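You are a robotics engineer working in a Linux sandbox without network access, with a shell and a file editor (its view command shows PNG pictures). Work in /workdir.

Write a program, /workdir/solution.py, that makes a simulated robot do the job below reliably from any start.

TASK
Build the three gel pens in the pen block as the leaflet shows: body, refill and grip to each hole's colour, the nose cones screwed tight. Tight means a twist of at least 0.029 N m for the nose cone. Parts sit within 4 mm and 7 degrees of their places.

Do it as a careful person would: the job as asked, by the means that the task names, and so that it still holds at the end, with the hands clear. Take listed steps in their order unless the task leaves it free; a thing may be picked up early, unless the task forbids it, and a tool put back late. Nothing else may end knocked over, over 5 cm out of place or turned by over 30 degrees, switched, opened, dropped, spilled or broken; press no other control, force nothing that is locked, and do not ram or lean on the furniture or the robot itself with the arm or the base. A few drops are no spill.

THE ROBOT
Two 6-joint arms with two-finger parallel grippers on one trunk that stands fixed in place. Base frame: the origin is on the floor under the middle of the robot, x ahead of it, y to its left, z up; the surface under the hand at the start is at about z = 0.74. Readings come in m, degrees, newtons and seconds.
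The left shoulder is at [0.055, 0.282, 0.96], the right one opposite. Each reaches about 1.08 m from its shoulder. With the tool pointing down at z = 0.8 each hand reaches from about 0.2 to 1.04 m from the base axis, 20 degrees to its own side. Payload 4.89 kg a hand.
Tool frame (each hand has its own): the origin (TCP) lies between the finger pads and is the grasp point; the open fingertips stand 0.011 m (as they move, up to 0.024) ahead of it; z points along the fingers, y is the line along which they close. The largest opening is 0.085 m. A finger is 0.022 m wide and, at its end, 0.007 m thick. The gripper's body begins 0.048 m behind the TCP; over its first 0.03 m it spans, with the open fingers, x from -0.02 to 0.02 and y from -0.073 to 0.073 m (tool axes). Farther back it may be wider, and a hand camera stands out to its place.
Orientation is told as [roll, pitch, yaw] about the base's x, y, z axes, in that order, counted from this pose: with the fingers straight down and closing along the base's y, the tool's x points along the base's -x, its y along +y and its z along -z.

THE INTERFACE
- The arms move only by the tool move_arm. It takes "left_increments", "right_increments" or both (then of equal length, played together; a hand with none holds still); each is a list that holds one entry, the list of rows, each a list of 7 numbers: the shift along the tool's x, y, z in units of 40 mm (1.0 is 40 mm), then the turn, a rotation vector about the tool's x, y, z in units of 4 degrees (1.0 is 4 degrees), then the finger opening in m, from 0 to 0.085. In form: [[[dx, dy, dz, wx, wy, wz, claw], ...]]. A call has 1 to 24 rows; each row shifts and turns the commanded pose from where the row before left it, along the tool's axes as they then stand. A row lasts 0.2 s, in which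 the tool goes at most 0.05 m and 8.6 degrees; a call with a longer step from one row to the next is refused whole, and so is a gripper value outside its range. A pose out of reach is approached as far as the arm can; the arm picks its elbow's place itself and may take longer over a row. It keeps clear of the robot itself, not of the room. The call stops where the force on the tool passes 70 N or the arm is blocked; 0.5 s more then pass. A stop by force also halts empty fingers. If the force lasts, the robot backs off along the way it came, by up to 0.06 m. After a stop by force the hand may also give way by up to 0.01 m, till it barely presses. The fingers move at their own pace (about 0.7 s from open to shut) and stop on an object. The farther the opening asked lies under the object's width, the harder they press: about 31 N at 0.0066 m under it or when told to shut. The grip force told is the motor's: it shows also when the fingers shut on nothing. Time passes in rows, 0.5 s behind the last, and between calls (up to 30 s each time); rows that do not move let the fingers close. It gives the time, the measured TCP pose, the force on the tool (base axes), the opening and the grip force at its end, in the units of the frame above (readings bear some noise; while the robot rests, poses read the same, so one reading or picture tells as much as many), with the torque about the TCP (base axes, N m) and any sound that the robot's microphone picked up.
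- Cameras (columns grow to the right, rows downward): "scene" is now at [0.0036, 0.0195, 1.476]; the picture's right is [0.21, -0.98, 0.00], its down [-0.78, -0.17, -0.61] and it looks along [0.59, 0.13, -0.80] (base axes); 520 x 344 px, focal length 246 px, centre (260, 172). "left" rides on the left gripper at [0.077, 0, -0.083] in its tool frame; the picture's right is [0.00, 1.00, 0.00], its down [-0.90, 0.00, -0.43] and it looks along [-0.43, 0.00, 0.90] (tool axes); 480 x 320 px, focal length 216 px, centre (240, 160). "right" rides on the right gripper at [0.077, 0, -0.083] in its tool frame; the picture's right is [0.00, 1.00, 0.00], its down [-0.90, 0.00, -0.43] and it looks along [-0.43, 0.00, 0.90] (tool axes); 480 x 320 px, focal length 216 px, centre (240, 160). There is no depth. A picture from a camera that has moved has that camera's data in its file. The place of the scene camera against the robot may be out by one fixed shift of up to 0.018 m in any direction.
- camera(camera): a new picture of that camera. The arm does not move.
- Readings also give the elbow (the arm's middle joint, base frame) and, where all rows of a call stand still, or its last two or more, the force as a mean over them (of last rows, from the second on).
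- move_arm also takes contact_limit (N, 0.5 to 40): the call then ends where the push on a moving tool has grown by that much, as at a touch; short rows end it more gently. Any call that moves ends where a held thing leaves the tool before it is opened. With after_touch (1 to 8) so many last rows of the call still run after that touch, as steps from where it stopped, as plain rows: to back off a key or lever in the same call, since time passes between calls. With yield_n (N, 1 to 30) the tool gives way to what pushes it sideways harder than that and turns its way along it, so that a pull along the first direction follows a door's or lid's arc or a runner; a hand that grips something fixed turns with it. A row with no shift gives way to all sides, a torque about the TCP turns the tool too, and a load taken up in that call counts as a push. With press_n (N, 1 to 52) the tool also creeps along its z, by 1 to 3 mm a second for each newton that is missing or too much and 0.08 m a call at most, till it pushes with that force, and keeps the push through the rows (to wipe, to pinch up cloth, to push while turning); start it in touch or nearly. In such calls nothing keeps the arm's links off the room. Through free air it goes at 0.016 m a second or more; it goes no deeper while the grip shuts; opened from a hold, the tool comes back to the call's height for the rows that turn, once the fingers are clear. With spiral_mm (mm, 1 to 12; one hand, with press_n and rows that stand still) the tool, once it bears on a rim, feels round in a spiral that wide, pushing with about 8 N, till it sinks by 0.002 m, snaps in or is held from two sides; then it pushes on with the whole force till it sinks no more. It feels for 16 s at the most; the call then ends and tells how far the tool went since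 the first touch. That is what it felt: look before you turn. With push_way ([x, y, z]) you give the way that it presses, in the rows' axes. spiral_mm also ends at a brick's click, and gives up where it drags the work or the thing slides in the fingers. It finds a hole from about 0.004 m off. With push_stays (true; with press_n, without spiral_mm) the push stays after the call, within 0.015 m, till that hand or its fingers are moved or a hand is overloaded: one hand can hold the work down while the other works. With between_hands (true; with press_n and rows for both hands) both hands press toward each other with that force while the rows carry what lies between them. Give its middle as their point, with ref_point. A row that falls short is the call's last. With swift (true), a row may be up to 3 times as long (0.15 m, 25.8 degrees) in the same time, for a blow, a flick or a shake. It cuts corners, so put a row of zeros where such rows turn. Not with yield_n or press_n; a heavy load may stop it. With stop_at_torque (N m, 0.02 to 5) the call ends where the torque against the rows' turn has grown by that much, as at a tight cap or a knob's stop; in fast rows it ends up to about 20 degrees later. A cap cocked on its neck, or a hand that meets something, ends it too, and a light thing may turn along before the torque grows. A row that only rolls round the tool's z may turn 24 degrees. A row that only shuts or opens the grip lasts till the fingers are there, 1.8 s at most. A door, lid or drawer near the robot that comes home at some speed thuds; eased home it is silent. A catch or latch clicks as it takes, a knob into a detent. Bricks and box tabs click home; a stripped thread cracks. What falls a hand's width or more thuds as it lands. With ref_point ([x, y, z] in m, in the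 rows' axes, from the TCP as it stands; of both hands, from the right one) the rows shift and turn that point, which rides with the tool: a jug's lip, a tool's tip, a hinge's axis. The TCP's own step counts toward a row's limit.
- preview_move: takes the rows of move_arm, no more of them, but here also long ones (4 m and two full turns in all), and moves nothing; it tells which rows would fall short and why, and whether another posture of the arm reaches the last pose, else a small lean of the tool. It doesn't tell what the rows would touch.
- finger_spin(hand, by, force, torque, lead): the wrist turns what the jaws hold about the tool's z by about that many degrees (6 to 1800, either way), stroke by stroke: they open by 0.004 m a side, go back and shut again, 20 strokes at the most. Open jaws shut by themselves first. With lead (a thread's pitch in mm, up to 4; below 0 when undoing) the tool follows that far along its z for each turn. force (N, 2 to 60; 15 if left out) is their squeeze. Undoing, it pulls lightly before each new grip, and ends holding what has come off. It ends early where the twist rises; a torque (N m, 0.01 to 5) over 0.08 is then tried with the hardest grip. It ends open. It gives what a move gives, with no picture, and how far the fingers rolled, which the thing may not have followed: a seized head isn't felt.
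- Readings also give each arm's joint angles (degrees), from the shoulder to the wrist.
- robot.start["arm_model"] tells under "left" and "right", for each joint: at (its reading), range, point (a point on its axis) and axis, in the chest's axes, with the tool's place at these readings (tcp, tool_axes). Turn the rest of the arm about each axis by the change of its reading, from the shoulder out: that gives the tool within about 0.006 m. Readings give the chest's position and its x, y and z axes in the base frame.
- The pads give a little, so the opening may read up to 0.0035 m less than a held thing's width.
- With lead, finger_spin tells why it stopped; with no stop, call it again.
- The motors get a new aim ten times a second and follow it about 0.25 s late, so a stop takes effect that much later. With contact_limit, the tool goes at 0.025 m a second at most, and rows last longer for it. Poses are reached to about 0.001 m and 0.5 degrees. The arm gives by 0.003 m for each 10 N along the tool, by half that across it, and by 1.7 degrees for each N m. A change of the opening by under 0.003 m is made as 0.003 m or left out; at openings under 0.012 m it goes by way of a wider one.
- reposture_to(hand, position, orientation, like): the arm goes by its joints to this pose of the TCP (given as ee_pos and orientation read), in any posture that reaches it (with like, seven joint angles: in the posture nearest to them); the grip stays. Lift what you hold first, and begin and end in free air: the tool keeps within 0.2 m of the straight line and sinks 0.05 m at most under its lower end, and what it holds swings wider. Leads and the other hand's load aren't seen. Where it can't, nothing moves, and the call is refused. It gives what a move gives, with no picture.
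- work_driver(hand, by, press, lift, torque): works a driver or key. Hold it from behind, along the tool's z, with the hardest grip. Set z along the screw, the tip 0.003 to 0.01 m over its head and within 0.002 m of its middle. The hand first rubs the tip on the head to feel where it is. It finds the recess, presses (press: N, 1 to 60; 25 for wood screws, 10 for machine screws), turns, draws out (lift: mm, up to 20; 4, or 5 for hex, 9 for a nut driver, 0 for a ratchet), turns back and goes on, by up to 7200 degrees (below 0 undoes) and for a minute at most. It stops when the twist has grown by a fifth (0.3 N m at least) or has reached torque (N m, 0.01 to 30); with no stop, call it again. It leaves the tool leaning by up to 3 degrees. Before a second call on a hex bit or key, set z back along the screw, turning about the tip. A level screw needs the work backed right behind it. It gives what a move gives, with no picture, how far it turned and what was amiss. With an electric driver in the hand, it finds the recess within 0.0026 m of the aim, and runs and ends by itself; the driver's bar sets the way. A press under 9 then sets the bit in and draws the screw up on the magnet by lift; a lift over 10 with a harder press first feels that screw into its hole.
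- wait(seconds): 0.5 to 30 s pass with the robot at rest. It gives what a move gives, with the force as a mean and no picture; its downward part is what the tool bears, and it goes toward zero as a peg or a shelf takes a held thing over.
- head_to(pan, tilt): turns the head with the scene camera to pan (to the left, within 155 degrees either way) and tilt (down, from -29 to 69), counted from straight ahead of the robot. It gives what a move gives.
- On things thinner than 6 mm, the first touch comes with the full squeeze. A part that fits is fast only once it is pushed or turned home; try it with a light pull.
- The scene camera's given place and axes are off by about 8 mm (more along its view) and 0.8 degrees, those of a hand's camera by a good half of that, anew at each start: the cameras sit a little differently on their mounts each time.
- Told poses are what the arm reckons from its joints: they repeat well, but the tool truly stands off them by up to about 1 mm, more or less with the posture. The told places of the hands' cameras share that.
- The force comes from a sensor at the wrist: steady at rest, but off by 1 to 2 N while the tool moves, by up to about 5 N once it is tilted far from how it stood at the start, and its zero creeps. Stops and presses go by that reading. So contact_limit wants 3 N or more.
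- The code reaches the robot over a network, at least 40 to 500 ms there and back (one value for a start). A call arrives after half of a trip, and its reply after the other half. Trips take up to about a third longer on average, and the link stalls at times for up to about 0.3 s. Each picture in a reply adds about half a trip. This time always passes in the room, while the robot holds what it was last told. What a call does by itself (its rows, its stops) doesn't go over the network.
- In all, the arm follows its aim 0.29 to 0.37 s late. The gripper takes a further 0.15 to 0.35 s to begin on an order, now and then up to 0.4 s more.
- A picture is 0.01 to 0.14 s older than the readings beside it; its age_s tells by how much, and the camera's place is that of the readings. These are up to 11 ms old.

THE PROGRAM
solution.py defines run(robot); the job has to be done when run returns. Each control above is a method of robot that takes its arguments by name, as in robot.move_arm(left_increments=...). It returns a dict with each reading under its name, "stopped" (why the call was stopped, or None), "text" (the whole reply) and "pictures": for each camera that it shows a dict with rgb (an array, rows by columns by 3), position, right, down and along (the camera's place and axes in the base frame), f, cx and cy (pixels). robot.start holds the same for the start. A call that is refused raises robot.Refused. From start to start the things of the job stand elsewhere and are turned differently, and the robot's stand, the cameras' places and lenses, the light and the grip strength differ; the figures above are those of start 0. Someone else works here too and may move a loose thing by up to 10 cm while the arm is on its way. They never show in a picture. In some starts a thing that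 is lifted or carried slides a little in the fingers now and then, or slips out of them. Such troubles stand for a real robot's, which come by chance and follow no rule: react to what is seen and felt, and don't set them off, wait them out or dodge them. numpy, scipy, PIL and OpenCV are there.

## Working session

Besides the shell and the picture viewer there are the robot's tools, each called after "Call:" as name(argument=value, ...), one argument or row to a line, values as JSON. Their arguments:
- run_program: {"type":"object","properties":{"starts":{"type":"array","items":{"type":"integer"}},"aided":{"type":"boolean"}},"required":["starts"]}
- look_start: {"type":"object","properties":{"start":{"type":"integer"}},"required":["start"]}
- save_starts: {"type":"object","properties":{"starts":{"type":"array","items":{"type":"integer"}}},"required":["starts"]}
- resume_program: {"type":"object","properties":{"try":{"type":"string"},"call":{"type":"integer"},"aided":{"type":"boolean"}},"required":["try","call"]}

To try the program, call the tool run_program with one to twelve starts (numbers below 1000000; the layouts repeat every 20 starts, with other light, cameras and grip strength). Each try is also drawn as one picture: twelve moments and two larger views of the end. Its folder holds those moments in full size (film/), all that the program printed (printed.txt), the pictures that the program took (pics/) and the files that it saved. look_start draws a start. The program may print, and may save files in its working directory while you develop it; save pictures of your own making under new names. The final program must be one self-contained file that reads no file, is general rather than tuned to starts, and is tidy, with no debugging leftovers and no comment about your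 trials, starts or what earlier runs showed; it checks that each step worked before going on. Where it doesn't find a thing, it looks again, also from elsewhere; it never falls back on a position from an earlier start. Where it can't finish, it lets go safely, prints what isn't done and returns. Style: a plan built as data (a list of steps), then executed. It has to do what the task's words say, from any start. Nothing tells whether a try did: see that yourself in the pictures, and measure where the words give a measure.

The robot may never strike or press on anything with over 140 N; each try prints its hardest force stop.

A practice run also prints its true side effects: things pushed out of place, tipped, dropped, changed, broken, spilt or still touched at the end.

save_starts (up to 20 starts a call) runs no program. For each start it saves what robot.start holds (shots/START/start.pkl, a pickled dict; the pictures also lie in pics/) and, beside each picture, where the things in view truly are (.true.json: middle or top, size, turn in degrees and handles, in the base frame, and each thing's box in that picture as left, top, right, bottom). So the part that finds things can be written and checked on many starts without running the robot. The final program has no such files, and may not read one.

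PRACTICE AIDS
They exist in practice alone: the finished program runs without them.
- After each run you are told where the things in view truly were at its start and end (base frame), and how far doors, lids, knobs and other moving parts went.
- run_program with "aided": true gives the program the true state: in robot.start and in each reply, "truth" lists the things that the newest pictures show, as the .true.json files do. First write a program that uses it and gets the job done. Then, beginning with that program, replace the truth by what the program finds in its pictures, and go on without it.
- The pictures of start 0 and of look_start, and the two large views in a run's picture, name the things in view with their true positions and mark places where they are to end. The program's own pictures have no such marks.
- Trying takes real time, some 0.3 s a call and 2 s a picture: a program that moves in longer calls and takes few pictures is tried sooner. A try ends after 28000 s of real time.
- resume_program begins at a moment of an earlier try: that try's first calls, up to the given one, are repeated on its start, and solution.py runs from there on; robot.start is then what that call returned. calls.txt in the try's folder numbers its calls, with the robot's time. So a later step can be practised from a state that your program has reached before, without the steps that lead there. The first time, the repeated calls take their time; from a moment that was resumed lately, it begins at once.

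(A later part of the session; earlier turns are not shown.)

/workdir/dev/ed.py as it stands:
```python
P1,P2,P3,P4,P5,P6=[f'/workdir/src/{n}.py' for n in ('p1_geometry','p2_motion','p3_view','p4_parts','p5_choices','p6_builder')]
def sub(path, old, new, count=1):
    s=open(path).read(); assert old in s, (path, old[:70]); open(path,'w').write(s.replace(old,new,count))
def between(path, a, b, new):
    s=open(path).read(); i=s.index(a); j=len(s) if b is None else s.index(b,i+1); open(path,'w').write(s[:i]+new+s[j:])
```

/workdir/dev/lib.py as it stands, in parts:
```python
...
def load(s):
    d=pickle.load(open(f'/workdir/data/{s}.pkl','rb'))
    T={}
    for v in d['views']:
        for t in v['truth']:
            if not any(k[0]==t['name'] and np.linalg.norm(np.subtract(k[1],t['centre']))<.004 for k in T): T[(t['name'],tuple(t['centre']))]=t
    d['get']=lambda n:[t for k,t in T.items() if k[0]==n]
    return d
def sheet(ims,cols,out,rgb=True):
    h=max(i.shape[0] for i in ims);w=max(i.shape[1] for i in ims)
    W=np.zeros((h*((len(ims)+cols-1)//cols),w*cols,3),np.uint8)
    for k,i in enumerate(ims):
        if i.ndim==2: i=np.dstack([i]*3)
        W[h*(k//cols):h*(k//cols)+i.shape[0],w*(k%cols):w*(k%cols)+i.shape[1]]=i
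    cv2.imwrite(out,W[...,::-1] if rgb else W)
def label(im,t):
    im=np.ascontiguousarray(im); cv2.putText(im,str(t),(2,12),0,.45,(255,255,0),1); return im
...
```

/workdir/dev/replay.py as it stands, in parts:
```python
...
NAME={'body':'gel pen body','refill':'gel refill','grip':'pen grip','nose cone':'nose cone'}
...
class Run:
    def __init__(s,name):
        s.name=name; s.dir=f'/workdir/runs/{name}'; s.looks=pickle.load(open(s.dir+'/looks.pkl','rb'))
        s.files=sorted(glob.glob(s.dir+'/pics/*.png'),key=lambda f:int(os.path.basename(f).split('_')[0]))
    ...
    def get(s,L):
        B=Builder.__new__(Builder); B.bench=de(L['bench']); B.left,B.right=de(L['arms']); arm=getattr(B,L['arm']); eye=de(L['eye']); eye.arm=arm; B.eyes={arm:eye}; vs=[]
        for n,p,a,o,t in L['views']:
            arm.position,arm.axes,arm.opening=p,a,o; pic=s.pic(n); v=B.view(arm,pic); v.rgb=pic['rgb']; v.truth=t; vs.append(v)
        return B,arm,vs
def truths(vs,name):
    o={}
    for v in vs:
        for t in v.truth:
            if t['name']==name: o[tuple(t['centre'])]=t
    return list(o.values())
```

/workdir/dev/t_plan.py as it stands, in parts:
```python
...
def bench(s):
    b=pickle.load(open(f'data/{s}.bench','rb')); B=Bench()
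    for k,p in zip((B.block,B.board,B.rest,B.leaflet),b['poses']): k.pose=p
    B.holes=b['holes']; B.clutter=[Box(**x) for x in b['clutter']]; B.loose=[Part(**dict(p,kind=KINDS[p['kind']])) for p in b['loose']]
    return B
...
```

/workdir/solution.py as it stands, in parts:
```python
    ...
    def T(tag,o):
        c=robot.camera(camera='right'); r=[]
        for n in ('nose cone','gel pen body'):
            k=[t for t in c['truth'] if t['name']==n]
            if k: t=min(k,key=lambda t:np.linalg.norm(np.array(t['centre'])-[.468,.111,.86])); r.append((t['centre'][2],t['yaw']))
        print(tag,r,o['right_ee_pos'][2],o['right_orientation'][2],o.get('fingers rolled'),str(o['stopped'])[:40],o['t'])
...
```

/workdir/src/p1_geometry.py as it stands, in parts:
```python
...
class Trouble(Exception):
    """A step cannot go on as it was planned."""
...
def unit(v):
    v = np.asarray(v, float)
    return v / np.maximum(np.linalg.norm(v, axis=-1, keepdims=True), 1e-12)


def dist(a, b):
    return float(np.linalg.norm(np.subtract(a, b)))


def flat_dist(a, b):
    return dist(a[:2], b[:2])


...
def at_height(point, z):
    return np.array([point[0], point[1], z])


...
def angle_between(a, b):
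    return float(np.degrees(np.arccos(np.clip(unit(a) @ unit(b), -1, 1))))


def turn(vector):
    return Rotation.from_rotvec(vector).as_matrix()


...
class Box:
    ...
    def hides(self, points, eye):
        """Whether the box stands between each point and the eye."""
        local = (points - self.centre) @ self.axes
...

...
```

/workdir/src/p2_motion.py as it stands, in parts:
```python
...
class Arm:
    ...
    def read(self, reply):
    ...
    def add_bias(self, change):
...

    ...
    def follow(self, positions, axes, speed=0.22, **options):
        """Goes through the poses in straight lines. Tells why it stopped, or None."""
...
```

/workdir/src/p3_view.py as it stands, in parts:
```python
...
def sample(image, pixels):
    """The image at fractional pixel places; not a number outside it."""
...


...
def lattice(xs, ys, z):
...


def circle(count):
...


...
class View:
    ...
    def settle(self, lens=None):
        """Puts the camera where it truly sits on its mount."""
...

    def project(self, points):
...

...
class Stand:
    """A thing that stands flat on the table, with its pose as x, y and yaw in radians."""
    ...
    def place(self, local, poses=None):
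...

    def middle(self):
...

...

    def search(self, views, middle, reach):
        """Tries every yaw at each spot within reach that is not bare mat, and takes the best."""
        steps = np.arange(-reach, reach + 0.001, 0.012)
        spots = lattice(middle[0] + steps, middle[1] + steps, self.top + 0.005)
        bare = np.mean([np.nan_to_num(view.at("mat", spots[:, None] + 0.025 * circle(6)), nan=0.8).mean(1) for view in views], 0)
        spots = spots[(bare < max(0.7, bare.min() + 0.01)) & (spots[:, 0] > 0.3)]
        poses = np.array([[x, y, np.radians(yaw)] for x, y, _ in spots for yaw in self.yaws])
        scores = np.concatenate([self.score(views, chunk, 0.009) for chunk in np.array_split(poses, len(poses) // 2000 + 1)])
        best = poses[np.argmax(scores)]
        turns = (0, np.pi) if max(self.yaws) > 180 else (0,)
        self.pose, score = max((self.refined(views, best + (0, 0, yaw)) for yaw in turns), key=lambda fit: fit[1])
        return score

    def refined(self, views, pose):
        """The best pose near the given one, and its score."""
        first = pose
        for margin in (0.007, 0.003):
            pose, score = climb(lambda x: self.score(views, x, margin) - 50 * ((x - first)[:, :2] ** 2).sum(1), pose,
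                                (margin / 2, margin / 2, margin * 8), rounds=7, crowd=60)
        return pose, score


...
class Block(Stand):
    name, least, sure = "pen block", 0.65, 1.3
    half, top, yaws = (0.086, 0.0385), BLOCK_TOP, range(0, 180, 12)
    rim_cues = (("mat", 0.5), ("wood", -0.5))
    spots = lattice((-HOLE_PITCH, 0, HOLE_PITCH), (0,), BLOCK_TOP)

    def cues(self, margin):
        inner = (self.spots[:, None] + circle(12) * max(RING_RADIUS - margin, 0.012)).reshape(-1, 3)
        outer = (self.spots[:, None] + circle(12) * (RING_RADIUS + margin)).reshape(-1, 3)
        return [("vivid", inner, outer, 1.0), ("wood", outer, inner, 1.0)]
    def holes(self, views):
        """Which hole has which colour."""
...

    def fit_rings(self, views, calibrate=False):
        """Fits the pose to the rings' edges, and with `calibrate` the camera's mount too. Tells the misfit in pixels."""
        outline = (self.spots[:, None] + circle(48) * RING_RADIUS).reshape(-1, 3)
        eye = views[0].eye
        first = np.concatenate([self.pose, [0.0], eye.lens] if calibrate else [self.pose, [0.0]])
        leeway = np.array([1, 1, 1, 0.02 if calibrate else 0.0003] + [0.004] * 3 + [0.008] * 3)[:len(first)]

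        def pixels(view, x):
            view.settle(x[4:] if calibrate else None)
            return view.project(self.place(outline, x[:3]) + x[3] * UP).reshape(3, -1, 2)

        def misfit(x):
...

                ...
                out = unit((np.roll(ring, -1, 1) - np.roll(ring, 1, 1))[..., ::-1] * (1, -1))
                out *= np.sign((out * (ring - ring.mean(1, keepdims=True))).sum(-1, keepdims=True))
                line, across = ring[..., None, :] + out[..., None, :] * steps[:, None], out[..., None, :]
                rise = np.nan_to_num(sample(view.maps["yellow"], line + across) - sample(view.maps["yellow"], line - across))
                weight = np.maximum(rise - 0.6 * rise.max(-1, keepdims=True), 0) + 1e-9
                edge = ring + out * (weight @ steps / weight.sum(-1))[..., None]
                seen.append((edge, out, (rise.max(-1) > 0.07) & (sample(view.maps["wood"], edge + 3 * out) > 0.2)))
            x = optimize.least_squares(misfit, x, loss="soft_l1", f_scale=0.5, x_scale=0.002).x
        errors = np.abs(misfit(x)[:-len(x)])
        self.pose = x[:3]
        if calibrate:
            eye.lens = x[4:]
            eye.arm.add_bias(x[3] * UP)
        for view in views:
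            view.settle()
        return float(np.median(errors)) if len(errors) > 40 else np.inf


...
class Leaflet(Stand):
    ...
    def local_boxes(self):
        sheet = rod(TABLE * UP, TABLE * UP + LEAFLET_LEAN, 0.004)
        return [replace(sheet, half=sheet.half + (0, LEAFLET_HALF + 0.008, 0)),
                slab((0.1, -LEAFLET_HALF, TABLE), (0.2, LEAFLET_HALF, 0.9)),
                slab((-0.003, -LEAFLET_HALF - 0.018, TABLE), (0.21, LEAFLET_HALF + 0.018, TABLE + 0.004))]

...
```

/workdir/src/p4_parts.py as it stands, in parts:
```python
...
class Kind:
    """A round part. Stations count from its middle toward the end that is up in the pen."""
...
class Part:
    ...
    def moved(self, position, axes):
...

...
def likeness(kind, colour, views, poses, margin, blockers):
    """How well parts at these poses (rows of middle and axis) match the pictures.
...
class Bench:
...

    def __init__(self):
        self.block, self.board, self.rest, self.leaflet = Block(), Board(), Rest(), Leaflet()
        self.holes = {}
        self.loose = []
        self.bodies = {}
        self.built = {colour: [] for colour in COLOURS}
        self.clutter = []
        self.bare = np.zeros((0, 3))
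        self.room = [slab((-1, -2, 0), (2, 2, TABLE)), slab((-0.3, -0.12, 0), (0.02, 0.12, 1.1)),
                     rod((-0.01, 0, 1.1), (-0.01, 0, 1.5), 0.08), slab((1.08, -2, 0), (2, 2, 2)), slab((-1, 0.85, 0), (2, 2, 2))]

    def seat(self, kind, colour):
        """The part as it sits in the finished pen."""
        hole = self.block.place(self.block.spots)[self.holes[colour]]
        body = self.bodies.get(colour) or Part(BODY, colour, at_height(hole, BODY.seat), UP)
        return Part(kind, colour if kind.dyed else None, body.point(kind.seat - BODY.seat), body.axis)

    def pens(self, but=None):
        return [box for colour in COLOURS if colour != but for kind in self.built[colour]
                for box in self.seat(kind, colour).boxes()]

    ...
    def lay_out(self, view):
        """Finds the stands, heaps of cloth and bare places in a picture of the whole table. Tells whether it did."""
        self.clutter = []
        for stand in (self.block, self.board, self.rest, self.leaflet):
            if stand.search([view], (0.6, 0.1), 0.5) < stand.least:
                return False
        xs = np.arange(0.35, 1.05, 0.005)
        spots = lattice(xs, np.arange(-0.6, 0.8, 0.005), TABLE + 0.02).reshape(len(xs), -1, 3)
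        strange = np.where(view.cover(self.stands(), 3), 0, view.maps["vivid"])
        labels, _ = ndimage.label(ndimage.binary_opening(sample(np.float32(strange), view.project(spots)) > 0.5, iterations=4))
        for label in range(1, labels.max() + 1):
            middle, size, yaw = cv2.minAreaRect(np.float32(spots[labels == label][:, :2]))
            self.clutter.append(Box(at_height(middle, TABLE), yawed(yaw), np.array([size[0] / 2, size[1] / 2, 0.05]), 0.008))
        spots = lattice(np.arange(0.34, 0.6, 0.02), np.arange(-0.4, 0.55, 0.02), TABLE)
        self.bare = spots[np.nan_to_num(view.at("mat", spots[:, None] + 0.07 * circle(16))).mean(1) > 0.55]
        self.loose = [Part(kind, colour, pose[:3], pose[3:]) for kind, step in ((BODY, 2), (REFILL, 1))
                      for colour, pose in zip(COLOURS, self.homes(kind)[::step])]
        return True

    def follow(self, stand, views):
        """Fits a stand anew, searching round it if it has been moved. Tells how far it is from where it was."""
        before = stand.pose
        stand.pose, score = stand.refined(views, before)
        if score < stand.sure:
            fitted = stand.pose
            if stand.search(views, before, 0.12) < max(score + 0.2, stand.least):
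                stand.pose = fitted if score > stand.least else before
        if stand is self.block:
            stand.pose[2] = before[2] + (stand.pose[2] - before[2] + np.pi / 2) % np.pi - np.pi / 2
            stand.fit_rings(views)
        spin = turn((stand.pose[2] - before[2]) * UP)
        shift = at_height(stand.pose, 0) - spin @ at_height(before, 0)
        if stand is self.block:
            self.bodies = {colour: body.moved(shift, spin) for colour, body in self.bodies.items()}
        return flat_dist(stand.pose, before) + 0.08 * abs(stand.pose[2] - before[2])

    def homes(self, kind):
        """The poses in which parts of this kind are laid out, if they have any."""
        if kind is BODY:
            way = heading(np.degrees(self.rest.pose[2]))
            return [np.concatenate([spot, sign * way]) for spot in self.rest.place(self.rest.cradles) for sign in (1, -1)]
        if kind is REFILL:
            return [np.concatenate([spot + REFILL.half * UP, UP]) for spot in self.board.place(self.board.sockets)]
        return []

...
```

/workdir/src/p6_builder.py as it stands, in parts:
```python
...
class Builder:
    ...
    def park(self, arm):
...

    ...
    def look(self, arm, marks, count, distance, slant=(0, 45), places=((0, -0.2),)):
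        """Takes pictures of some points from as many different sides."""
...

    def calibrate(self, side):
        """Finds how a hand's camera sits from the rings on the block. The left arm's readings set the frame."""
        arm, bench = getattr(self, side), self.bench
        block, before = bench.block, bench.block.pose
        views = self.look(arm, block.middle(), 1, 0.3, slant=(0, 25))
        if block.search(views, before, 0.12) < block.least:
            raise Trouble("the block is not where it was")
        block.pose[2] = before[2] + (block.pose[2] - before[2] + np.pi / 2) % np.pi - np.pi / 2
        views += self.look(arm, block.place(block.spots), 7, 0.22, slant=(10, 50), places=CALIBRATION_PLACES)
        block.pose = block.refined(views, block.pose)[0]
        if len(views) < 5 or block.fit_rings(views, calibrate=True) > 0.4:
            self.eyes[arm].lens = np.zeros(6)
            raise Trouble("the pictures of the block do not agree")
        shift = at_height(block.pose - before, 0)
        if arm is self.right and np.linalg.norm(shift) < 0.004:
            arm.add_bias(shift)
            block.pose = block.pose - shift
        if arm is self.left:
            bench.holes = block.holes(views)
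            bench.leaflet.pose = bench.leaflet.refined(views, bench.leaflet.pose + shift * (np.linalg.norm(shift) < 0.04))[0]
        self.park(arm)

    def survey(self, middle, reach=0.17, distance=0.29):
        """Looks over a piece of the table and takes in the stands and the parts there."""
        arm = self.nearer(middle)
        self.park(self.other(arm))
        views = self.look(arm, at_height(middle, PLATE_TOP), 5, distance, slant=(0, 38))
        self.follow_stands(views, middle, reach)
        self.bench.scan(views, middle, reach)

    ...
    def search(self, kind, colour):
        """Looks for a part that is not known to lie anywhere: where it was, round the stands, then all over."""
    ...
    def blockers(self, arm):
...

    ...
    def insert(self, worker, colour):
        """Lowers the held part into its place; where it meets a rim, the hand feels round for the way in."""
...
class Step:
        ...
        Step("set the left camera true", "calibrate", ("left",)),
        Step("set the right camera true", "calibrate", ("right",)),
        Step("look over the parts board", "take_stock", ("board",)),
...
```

```bash
cd /workdir; export OMP_NUM_THREADS=1 OPENBLAS_NUM_THREADS=1; cat > /tmp/e.py <<'E'
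exec(open('/workdir/dev/ed.py').read())
sub(P3,'''"""Fits the pose to the rings' edges, and with `calibrate` the camera's mount too. Tells the misfit in pixels."""''',
 '''"""Fits the pose to the rings' edges, and with `calibrate` the camera's mount too.

        Tells how much of the rings' edges lies where it should in the picture that fits worst."""''')
sub(P3,'''        errors = np.abs(misfit(x)[:-len(x)])
        self.pose = x[:3]
''','''        shares = []
        for view, (edge, out, good) in zip(views, seen):
            ring = pixels(view, x)
            shown = ~np.isnan(sample(view.blind, ring))
            shares.append(((good & (np.abs(((ring - edge) * out).sum(-1)) < 0.8)).sum() + 5) / (shown.sum() + 5))
        self.pose = x[:3]
''')
sub(P3,"        return float(np.median(errors)) if len(errors) > 40 else np.inf","        return min(shares)")
E
python /tmp/e.py; cat > /tmp/a.py <<'E'
exec(open('/workdir/dev/replay.py').read())
for s in range(8):
    R=Run(f'024_start{s}'); o=[]
    for i in (0,2):
        B,arm,v1=R.get(R.looks[i]); B,arm,vs=R.get(R.looks[i+1]); v1[0].eye=vs[0].eye; vs=v1+vs; K=B.bench.block
        K.pose=K.refined(vs,K.pose)[0]; o.append(K.fit_rings(vs,True))
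        # simulate a small move of the block after view 3 by shifting the told camera place
        for d in (.002,.004):
            B,arm,v1=R.get(R.looks[i]); B,arm,vs=R.get(R.looks[i+1]); v1[0].eye=vs[0].eye; vs=v1+vs; K=B.bench.block
            for v in vs[3:]: v.told=v.told+(d,0,0); v.settle()
            K.pose=K.refined(vs,K.pose)[0]; o.append(K.fit_rings(vs,True))
    print(s,np.round(np.array(o)*100), [t['yaw'] for L in (R.looks[0],R.looks[3]) for t in L['views'][0][4] if t['name']=='pen block'])
E
python /tmp/a.py
```

```text
0 [ 3.  4.  3. 84. 68. 24.] [-112.0, -112.0]
1 [99. 44. 21. 97. 51. 28.] [-125.0, -125.0]
2 [85. 38. 17. 82. 35. 17.] [117.0, 117.0]
3 [95. 58. 28. 96. 56. 28.] [-175.0, -175.0]
4 [99. 65. 30. 63. 43. 23.] [-178.0, -178.0]
5 [96. 44. 21. 48. 36. 19.] [132.0, 132.0]
6 [88. 66. 30. 92. 60. 36.] [76.0, 76.0]
7 [92. 60. 30. 93. 59. 23.] [48.0, 48.0]
```

```bash
cd /workdir; export OMP_NUM_THREADS=1 OPENBLAS_NUM_THREADS=1; cat > /tmp/a.py <<'E'
exec(open('/workdir/dev/replay.py').read())
ims=[]
for s,i in ((5,2),(4,2)):
    R=Run(f'024_start{s}')
    B,arm,v1=R.get(R.looks[i]); B,arm,vs=R.get(R.looks[i+1]); v1[0].eye=vs[0].eye; vs=v1+vs; K=B.bench.block
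    K.pose=K.refined(vs,K.pose)[0]; K.fit_rings(vs,True); p=K.pose.copy(); sh=[]
    for v in vs:
        K.pose=p.copy(); sh.append(K.fit_rings([v]))
    print(np.round(np.array(sh)*100)); v=vs[int(np.argmin(sh))]; im=v.rgb.copy(); im[np.isnan(v.blind)]//=2; ims.append(im)
sheet(ims,2,'/workdir/view/a.png')
E
python /tmp/a.py; ls runs/022_start0; sed -n 1,20p dev/t_cal.py
```

```text
[100. 100. 100. 100.  48.  73. 100.  94.]
[100. 100. 100.  63.  87. 100.  88. 100.]
film
film.png
log.txt
looks.pkl
pics
printed.txt
solution.py
import sys; sys.path.insert(0,'dev')
from lib import *
exec(open('src/p1_geometry.py').read())
def sample(im,uv):
    flat=uv.reshape(-1,2).astype(np.float32)-.5
    pad=np.zeros((-len(flat)%256,2),np.float32)
    o=cv2.remap(im,np.vstack([flat,pad]).reshape(-1,256,2),None,cv2.INTER_LINEAR,borderMode=cv2.BORDER_REPLICATE)
    return o.reshape(-1,*im.shape[2:])[:len(flat)].reshape(*uv.shape[:-1],*im.shape[2:])
class V:
    def __init__(s,v):
        p=v['pic']; s.p=np.array(p['position']); s.A=np.column_stack([p['right'],p['down'],p['along']]); s.f=p['f']; s.c=np.array([p['cx'],p['cy']])
        rgb=np.array(p['rgb']).astype(np.float32); s.rgb=rgb
        g=cv2.GaussianBlur(rgb,(0,0),.7); 
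        s.Y=((g[...,0]+g[...,1])/2-g[...,2])/(cv2.GaussianBlur(g.mean(2),(0,0),3)+30)
    def proj(s,P,l):
        c=((P-s.p)@s.A-l[:3])@turn(l[3:6]); n=c[...,:2]/c[...,2:]
        return s.c+n*s.f*(1+l[6])*(1+l[7]*(n**2).sum(-1,keepdims=True))
th=np.linspace(0,2*np.pi,48,endpoint=False); circ=np.c_[np.cos(th),np.sin(th),0*th]
def rings(b): 
    u=np.array([np.cos(b[3]),np.sin(b[3]),0]); return (b[:3]+np.array([-1,0,1])[:,None,None]*b[4]*u+circ*b[5])
```

View /workdir/view/a.png

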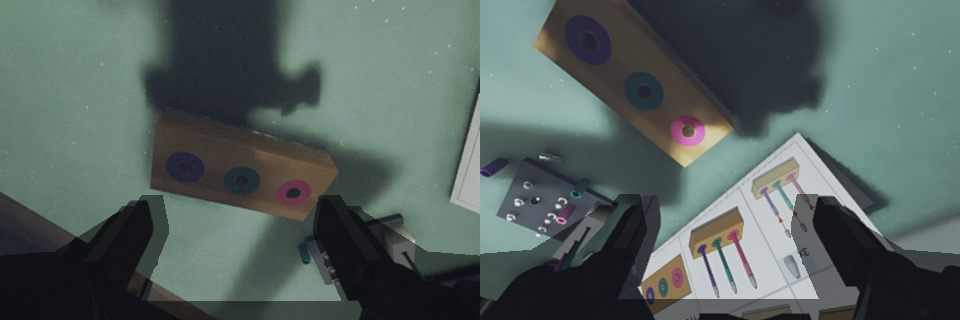

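```bash
cd /workdir; export OMP_NUM_THREADS=1 OPENBLAS_NUM_THREADS=1; cat > /tmp/e.py <<'E'
exec(open('/workdir/dev/ed.py').read())
sub(P3,'''            shares.append(((good & (np.abs(((ring - edge) * out).sum(-1)) < 0.8)).sum() + 5) / (shown.sum() + 5))
''','''            fitting = good & (np.abs(((ring - edge) * out).sum(-1)) < 0.8)
            shares.append((fitting.sum() + 3) / (0.7 * good.sum() + 0.3 * shown.sum() + 3))
''')
sub(P3,'''    def __init__(self):
        self.pose = None

    def local_boxes(self):''','''    def __init__(self):
        self.pose = None
        self.seen_close = False

    def local_boxes(self):''')
between(P3,"    def search(self, views, middle, reach):","    def refined(",'''    def search(self, views, middle, reach):
        """Tries the likely yaws at each spot within reach that is not bare mat. Gives the best pose and its score."""
        steps = np.arange(-reach, reach + 0.001, 0.012)
        spots = lattice(middle[0] + steps, middle[1] + steps, self.top + 0.005)
        bare = np.mean([np.nan_to_num(view.at("mat", spots[:, None] + 0.025 * circle(6)), nan=0.8).mean(1) for view in views], 0)
        spots = spots[(bare < max(0.7, bare.min() + 0.01)) & (spots[:, 0] > 0.3)]
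        yaws = np.degrees(self.pose[2]) + np.arange(-48, 49, 12) if self.seen_close else self.yaws
        poses = np.array([[x, y, np.radians(yaw)] for x, y, _ in spots for yaw in yaws])
        scores = np.concatenate([self.score(views, chunk, 0.009) for chunk in np.array_split(poses, len(poses) // 2000 + 1)])
        starts = []
        for _ in range(1 if self.seen_close else 3):
            starts.append(poses[np.argmax(scores)])
            scores[(np.abs(poses - starts[-1]) < (0.02, 0.02, 0.5)).all(1)] = -np.inf
        if np.ptp(yaws) > 180:
            starts.append(starts[0] + (0, 0, np.pi))
        return max((self.refined(views, start) for start in starts), key=lambda fit: fit[1])

''')
sub(P3,'''        sheet = rod(TABLE * UP, TABLE * UP + LEAFLET_LEAN, 0.004)
''','''        sheet = rod(TABLE * UP, TABLE * UP + LEAFLET_LEAN, 0.004 if self.seen_close else 0.025)
''')
between(P4,'''        self.clutter = []
        for stand in (self.block, self.board''','''        xs = np.arange(0.35, 1.05''','''        self.clutter = []
        for stand in (self.block, self.board, self.rest, self.leaflet):
            pose, score = stand.search([view], (0.6, 0.1), 0.5)
            if score < stand.least:
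                return False
            if stand.seen_close and flat_dist(stand.pose, pose) < 0.06:
                view.position = view.position + at_height(stand.pose - pose, 0)
            else:
                stand.pose = pose
''')
sub(P4,'''"""Finds the stands, heaps of cloth and bare places in a picture of the whole table. Tells whether it did."""''',
'''"""Finds the stands, heaps of cloth and bare places in a picture of the whole table. Tells whether it did.

        Once the block has been measured from close by, it sets the picture's place right."""''')
between(P4,"    def follow(self, stand, views):","    def homes(",'''    def follow(self, stand, views):
        """Fits a stand anew, searching round it if it may have been moved. Tells how far it is from where it was."""
        before = stand.pose
        pose, score = stand.refined(views, before)
        if score < stand.sure or flat_dist(pose, before) > 0.003 or not stand.seen_close:
            pose, score = max((pose, score + 0.05 + 0.1 * stand.seen_close), stand.search(views, before, 0.12), key=lambda fit: fit[1])
        if score > stand.least:
            stand.pose, stand.seen_close = pose, True
        if stand is self.block:
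            stand.fit_rings(views)
        return flat_dist(stand.pose, before) + 0.08 * abs(stand.pose[2] - before[2])

''')
between(P4,"    def seat(self, kind, colour):","    def pens(",'''    def seat(self, kind, colour):
        """The part as it sits in the finished pen."""
        hole = self.block.place(self.block.spots)[self.holes[colour]]
        return Part(kind, colour if kind.dyed else None, at_height(hole, kind.seat), UP)

''')
sub(P4,"        self.bodies = {}\n","")
between(P6,"    def calibrate(self, side):","    def survey(",'''    def calibrate(self, side):
        """Finds how a hand's camera sits from the rings on the block. The left arm's readings set the frame."""
        arm, bench = getattr(self, side), self.bench
        block, before = bench.block, bench.block.pose
        views = self.look(arm, block.middle(), 1, 0.3, slant=(0, 25))
        pose, score = block.search(views, before, 0.12)
        if score < block.least:
            raise Trouble("the block is not where it was")
        block.pose, block.seen_close = pose, True
        views += self.look(arm, block.place(block.spots), 7, 0.22, slant=(10, 50), places=CALIBRATION_PLACES)
        block.pose = block.refined(views, block.pose)[0]
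        if block.fit_rings(views, calibrate=True) < 0.5 or len(views) < 5:
            self.eyes[arm].lens = np.zeros(6)
            arm.add_bias(-arm.bias)
            raise Trouble("the pictures of the block do not agree")
        if arm is self.left:
            bench.holes = block.holes(views)
        else:
            shift = at_height(block.pose - before, 0) * (flat_dist(block.pose, before) < 0.004)
            arm.add_bias(shift)
            block.pose = block.pose - shift
            bench.leaflet.pose, bench.leaflet.seen_close = bench.leaflet.refined(views, bench.leaflet.pose)[0], True
        self.park(arm)

''')
sub(P6,'''        Step("set the right camera true"''','''        Step("place the stands by the block", "lay_out"),
        Step("set the right camera true"''')
E
python /tmp/e.py; python /tmp/a.py >/dev/null; cat > /tmp/a.py <<'E'
exec(open('/workdir/dev/replay.py').read())
Stand.seen_close=False
TN={'pen block':'block','pen parts board':'board','pen rest':'rest','gel pen leaflet':'leaflet'}
for s in range(8):
    R=Run(f'024_start{s}'); o=[]
    for i in (0,2):
        for d in (0,.003):
            B,arm,v1=R.get(R.looks[i]); B,arm,vs=R.get(R.looks[i+1]); v1[0].eye=vs[0].eye; vs=v1+vs; K=B.bench.block
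            for v in vs[3:]: v.told=v.told+(d,0,0); v.settle()
            K.pose=K.refined(vs,K.pose)[0]; o.append(K.fit_rings(vs,True))
    print(s,np.round(np.array(o)*100))
E
python /tmp/a.py
```

```text
0 [ 6.  8. 84. 33.]
1 [99. 27. 99. 33.]
2 [86. 24. 94. 24.]
3 [95. 39. 96. 37.]
4 [99. 40. 85. 31.]
5 [99. 27. 75. 34.]
6 [89. 46. 97. 47.]
7 [94. 38. 93. 33.]
```

```bash
cd /workdir; export OMP_NUM_THREADS=1 OPENBLAS_NUM_THREADS=1; sed -i 's/calibrate=True) < 0.5 or/calibrate=True) < 0.55 or/' src/p6_builder.py; echo "Stand.seen_close=True" >> dev/replay.py; cat > dev/t_state.py <<'E'
exec(open('/workdir/dev/replay.py').read())
def state(vs,B,c):
    s=B.bench.seat(BODY,c).centre; o={}
    for k in KINDS:
        for t in truths(vs,NAME[k.name]):
            if flat_dist(t['centre'],s)<.004 and abs(t['centre'][2]-k.seat)<.012: o[k.name]=round((t['centre'][2]-k.seat)*1000)
    return o
def items(runs,by='sight_pen'):
    for r in runs:
        R=Run(r)
        for L in R.looks:
            if L['by'][0]!=by: continue
            B,arm,vs=R.get(L); yield r,L,B,arm,vs
E
cat > /tmp/a.py <<'E'
exec(open('/workdir/dev/t_state.py').read())
import collections
rows=[]
for r,L,B,arm,vs in items([f'024_start{s}' for s in range(1,8)]):
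    K=B.bench.block; p,sc=K.refined(vs,K.pose); K.pose=p; sh=K.fit_rings(vs)
    c=L['step'].split()[-1]; t=truths(vs,'pen block')
    rows.append((sc,sh,flat_dist(K.pose,t[0]['centre']) if t else 0,L['by'][1],r,L['n']))
a=np.array([x[:3] for x in rows]); print(len(a)); print(np.percentile(a*(100,100,1000),(0,1,5,25,50,75,95,99,100),axis=0))
for x in sorted(rows)[:6]: print(x)
E
time python /tmp/a.py
```

```text
236
[[ 99.7  40.    0. ]
 [108.7  57.7   0.1]
 [116.3  69.1   0.1]
 [141.9  79.5   0.3]
 [163.   85.9   0.6]
 [174.4  90.9   0.8]
 [191.4  96.2   1.3]
 [198.7  97.4   1.6]
 [203.1  98.4   1.7]]
(0.9965060085058185, np.float64(0.4), 0.0009313759423544058, 'line_up', '024_start5', 514)
(1.0367582866655252, np.float64(0.6577595066803701), 0.0006117864306083254, 'line_up', '024_start6', 316)
(1.0805852897453145, np.float64(0.7806191117092867), 0.0008033294402511564, 'line_up', '024_start3', 758)
(1.0984522870682565, np.float64(0.7431340872374799), 0.0007087678442123929, 'confirm', '024_start5', 535)
(1.1147755422815804, np.float64(0.7574304889741132), 0.00022574079231280737, 'confirm', '024_start1', 360)
(1.1193209347564181, np.float64(0.7346938775510204), 0.00044688438321065606, 'confirm', '024_start5', 360)
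real	0m35.174s
user	0m34.684s
sys	0m0.153s
```

```bash
cd /workdir; export OMP_NUM_THREADS=1 OPENBLAS_NUM_THREADS=1; sed -i 's/name, least, sure = "pen block", 0.65, 1.3/name, least, sure = "pen block", 0.65, 1.0/' src/p3_view.py; cat > /tmp/a.py <<'E'
exec(open('/workdir/dev/t_state.py').read())
# strips: for confirm looks, the pen resampled in (height, sideways) from each view
S=[]
for r,L,B,arm,vs in items([f'024_start{s}' for s in range(1,8)]):
    K=B.bench.block; K.pose=K.refined(vs,K.pose)[0]; K.fit_rings(vs); c=L['step'].split()[-1]
    st=state(vs,B,c); p=B.bench.seat(BODY,c).centre; strips=[]
    zs=np.arange(.92,.78,-.0005); us=np.arange(-.015,.0151,.0005)
    for v in vs:
        side=unit(np.cross(UP,p-v.position)); P=p*(1,1,0)+zs[:,None,None]*UP+us[None,:,None]*side; uv=v.project(P)
        hid=np.any([b.hides(P,v.position) for b in B.blockers(arm)],0)
        strips.append(dict(rgb=sample(np.float32(v.rgb),uv),dye=sample(v.maps[c],uv),tone=sample(v.maps['tone'],uv),hid=hid,slant=angle_between(v.position-at_height(p,.88),UP),d=dist(v.position,at_height(p,.88))))
    S.append(dict(run=r,n=L['n'],by=L['by'][1],step=L['step'],c=c,st=st,strips=strips))
pickle.dump(S,open('/tmp/S.pkl','wb'))
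import collections; print(collections.Counter((x['by'],tuple(x['st'].items())) for x in S))
E
time python /tmp/a.py; cat > /tmp/b.py <<'E'
import sys; sys.path.insert(0,'/workdir/dev'); from lib import *
S=pickle.load(open('/tmp/S.pkl','rb')); ims=[]
for n in (1,2,3,4):
    X=[x for x in S if x['by']=='confirm' and len(x['st'])==n][::2][:9]
    row=[]
    for x in X:
        for s in x['strips'][:2]:
            im=np.uint8(np.clip(np.nan_to_num(s['rgb'])*1.3,0,255))[:200]; im[s['hid'][:200]]//=2; row.append(label(im,f"{s['slant']:.0f}"))
    ims+= (row+[row[0]*0]*18)[:18]
sheet(ims,18,'/workdir/view/a.png')
E
python /tmp/b.py
```

```text
Counter({('line_up', (('body', 0), ('refill', -1))): 28, ('line_up', ()): 24, ('confirm', (('body', 0),)): 23, ('line_up', (('body', 0),)): 21, ('confirm', (('body', 0), ('refill', -1))): 21, ('confirm', (('body', 0), ('refill', -1), ('grip', 0))): 21, ('line_up', (('body', 0), ('refill', -1), ('grip', 0))): 21, ('screw', (('body', 0), ('grip', 0), ('nose cone', 3))): 18, ('confirm', (('body', 0), ('grip', 0), ('nose cone', 3))): 17, ('confirm', (('body', 0), ('grip', 0), ('nose cone', 0))): 15, ('line_up', (('body', 0), ('grip', 0), ('nose cone', 3))): 12, ('confirm', (('body', 0), ('refill', -1), ('grip', 0), ('nose cone', 3))): 4, ('screw', (('body', 0), ('grip', 0), ('nose cone', 0))): 4, ('screw', (('body', 0), ('refill', -1), ('grip', 0), ('nose cone', 3))): 3, ('confirm', (('body', 0), ('refill', -1), ('grip', 0), ('nose cone', 0))): 3, ('screw', (('body', 0), ('refill', -1), ('grip', 0), ('nose cone', 0))): 1})
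real	0m55.299s
user	0m54.679s
sys	0m0.608s
```

View /workdir/view/a.png

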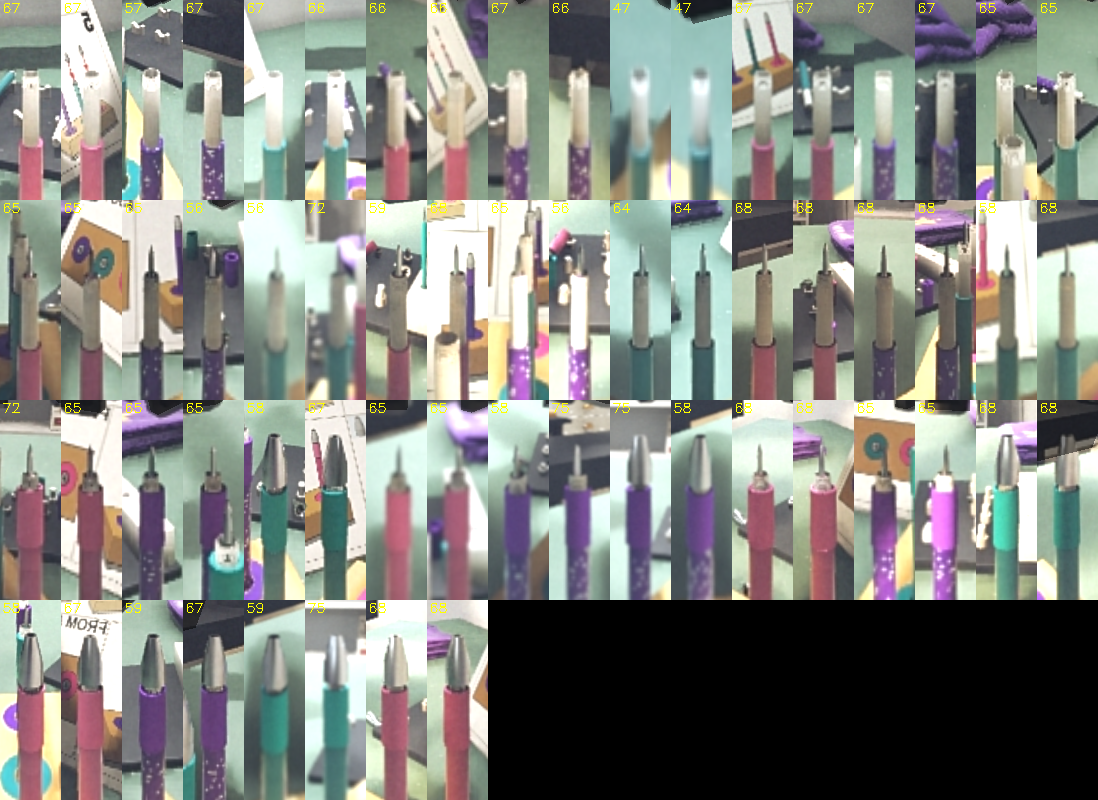

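```bash
cd /workdir; export OMP_NUM_THREADS=1 OPENBLAS_NUM_THREADS=1; cat > /tmp/a.py <<'E'
exec(open('/workdir/dev/t_state.py').read())
def dyed_top(seat, views, blockers):
    heights=np.arange(0.79,0.92,0.0005); total=np.zeros(len(heights)); seen=np.zeros(len(heights))
    for view in views:
        toward=unit(at_height(view.position-seat.centre,0))
        pts=at_height(seat.centre,0)+heights[:,None,None]*UP+0.0057*(turn(np.radians([-25,0,25])[:,None]*UP)@toward)
        d=view.at(seat.colour,pts); d[np.any([b.hides(pts,view.position) for b in blockers],0)]=np.nan
        total+=np.nan_to_num(d).mean(1); seen+=(~np.isnan(d)).mean(1)
    return total/np.maximum(seen,1e-6),seen
TIP=Kind('tip',(-0.006,0.006),(0.0016,0.001),(),0.893,0,0,0,0,0)
F=[]
for r,L,B,arm,vs in items([f'024_start{s}' for s in range(1,8)]):
    K=B.bench.block; K.pose=K.refined(vs,K.pose)[0]; K.fit_rings(vs); bl=B.blockers(arm)
    for c in COLOURS:
        st=state(vs,B,c); seat=B.bench.seat(BODY,c); b2=bl+B.bench.pens(c)
        own=c==L['step'].split()[-1]
        if not own: continue
        prof,seen=dyed_top(seat,vs,b2); o={}
        for k in (CONE,TIP):
            P=np.array([[*(at_height(seat.centre,k.seat+dz)+(dx,dy,0)),0,0,1] for dx in (-.001,0,.001) for dy in (-.001,0,.001) for dz in ((0,.0015,.003) if k is CONE else (0,))])
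            o[k.name]=[likeness(k,None,vs,P,m,b2).max() for m in (.0009,.0015)]
        F.append(dict(run=r,n=L['n'],by=L['by'][1],c=c,st=st,prof=prof,seen=seen,o=o,nv=len(vs)))
pickle.dump(F,open('/tmp/F.pkl','wb'))
E
time python /tmp/a.py; cat > /tmp/b.py <<'E'
import pickle,numpy as np,collections
np.set_printoptions(precision=2,suppress=True,linewidth=200)
F=pickle.load(open('/tmp/F.pkl','rb')); H=np.arange(0.79,0.92,0.0005); D=collections.defaultdict(list)
for f in F:
    st='cone' if 'nose cone' in f['st'] else 'grip' if 'grip' in f['st'] else 'refill' if 'refill' in f['st'] else 'body' if f['st'] else 'none'
    p=f['prof']; cs=np.cumsum(p-0.5*p[20:110].mean()); top=H[np.argmax(cs)]
    D[st,f['by']=='line_up'].append((p[20:110].mean(),top*1000,p[130:165].mean(),*f['o']['nose cone'],*f['o']['tip']))
for k in sorted(D): print(k,len(D[k])); print(np.percentile(D[k],(0,10,50,90,100),axis=0).T.round(2).tolist())
E
python /tmp/b.py
```

```text
('body', False) 23
[[0.09, 0.14, 0.52, 0.95, 0.98], [848.5, 849.1, 850.5, 851.0, 853.0], [0.0, 0.0, 0.0, 0.0, 0.0], [0.09, 0.11, 0.16, 0.19, 0.21], [0.11, 0.11, 0.18, 0.21, 0.24], [-0.02, 0.02, 0.09, 0.13, 0.18], [-0.03, 0.03, 0.1, 0.15, 0.21]]
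('body', True) 21
[[0.49, 0.6, 0.83, 1.0, 1.0], [847.5, 848.0, 848.5, 849.5, 850.5], [0.0, 0.0, 0.0, 0.0, 0.0], [0.14, 0.15, 0.18, 0.21, 0.22], [0.17, 0.18, 0.21, 0.24, 0.24], [0.07, 0.11, 0.18, 0.22, 0.24], [0.12, 0.13, 0.19, 0.23, 0.28]]
('cone', False) 65
[[0.18, 0.41, 0.82, 0.99, 1.0], [876.0, 876.5, 877.5, 878.5, 879.5], [0.85, 1.0, 1.0, 1.0, 1.0], [0.25, 0.28, 0.33, 0.38, 0.42], [0.26, 0.29, 0.36, 0.41, 0.43], [0.12, 0.15, 0.19, 0.23, 0.31], [0.15, 0.17, 0.2, 0.23, 0.29]]
('cone', True) 12
[[0.02, 0.03, 0.1, 0.16, 0.2], [878.0, 878.0, 879.0, 879.5, 879.5], [1.0, 1.0, 1.0, 1.0, 1.0], [0.33, 0.34, 0.37, 0.4, 0.4], [0.33, 0.34, 0.39, 0.43, 0.43], [0.16, 0.16, 0.18, 0.21, 0.24], [0.19, 0.19, 0.21, 0.24, 0.25]]
('grip', False) 21
[[0.3, 0.67, 0.86, 1.0, 1.0], [876.0, 876.5, 877.0, 878.0, 878.5], [0.8, 1.0, 1.0, 1.0, 1.0], [0.13, 0.13, 0.18, 0.24, 0.27], [0.16, 0.17, 0.2, 0.26, 0.29], [0.26, 0.32, 0.36, 0.43, 0.46], [0.25, 0.35, 0.37, 0.43, 0.47]]
('grip', True) 21
[[0.06, 0.09, 0.44, 0.69, 0.92], [877.5, 878.0, 879.0, 880.0, 880.0], [0.91, 0.98, 1.0, 1.0, 1.0], [0.12, 0.15, 0.18, 0.21, 0.26], [0.14, 0.18, 0.23, 0.26, 0.32], [0.24, 0.27, 0.33, 0.4, 0.48], [0.21, 0.28, 0.37, 0.45, 0.49]]
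('none', True) 24
[[0.19, 0.3, 0.6, 0.74, 0.83], [898.5, 899.0, 900.5, 901.85, 908.5], [0.47, 0.68, 0.89, 0.97, 0.99], [0.15, 0.19, 0.23, 0.26, 0.27], [0.18, 0.21, 0.25, 0.27, 0.28], [-0.01, 0.02, 0.07, 0.14, 0.17], [0.08, 0.11, 0.14, 0.19, 0.2]]
('refill', False) 21
[[0.67, 0.7, 0.9, 1.0, 1.0], [847.5, 848.0, 848.5, 849.5, 850.0], [0.0, 0.0, 0.0, 0.0, 0.0], [0.09, 0.1, 0.15, 0.19, 0.2], [0.08, 0.15, 0.17, 0.22, 0.28], [0.26, 0.29, 0.34, 0.43, 0.5], [0.25, 0.28, 0.37, 0.41, 0.44]]
('refill', True) 28
[[0.03, 0.45, 0.85, 1.0, 1.0], [847.5, 847.85, 848.5, 850.0, 919.5], [0.0, 0.0, 0.0, 0.0, 0.0], [0.14, 0.15, 0.17, 0.21, 0.24], [0.14, 0.17, 0.19, 0.22, 0.26], [0.23, 0.28, 0.35, 0.46, 0.48], [0.26, 0.29, 0.36, 0.45, 0.47]]
real	1m1.873s
user	1m1.477s
sys	0m0.208s
```

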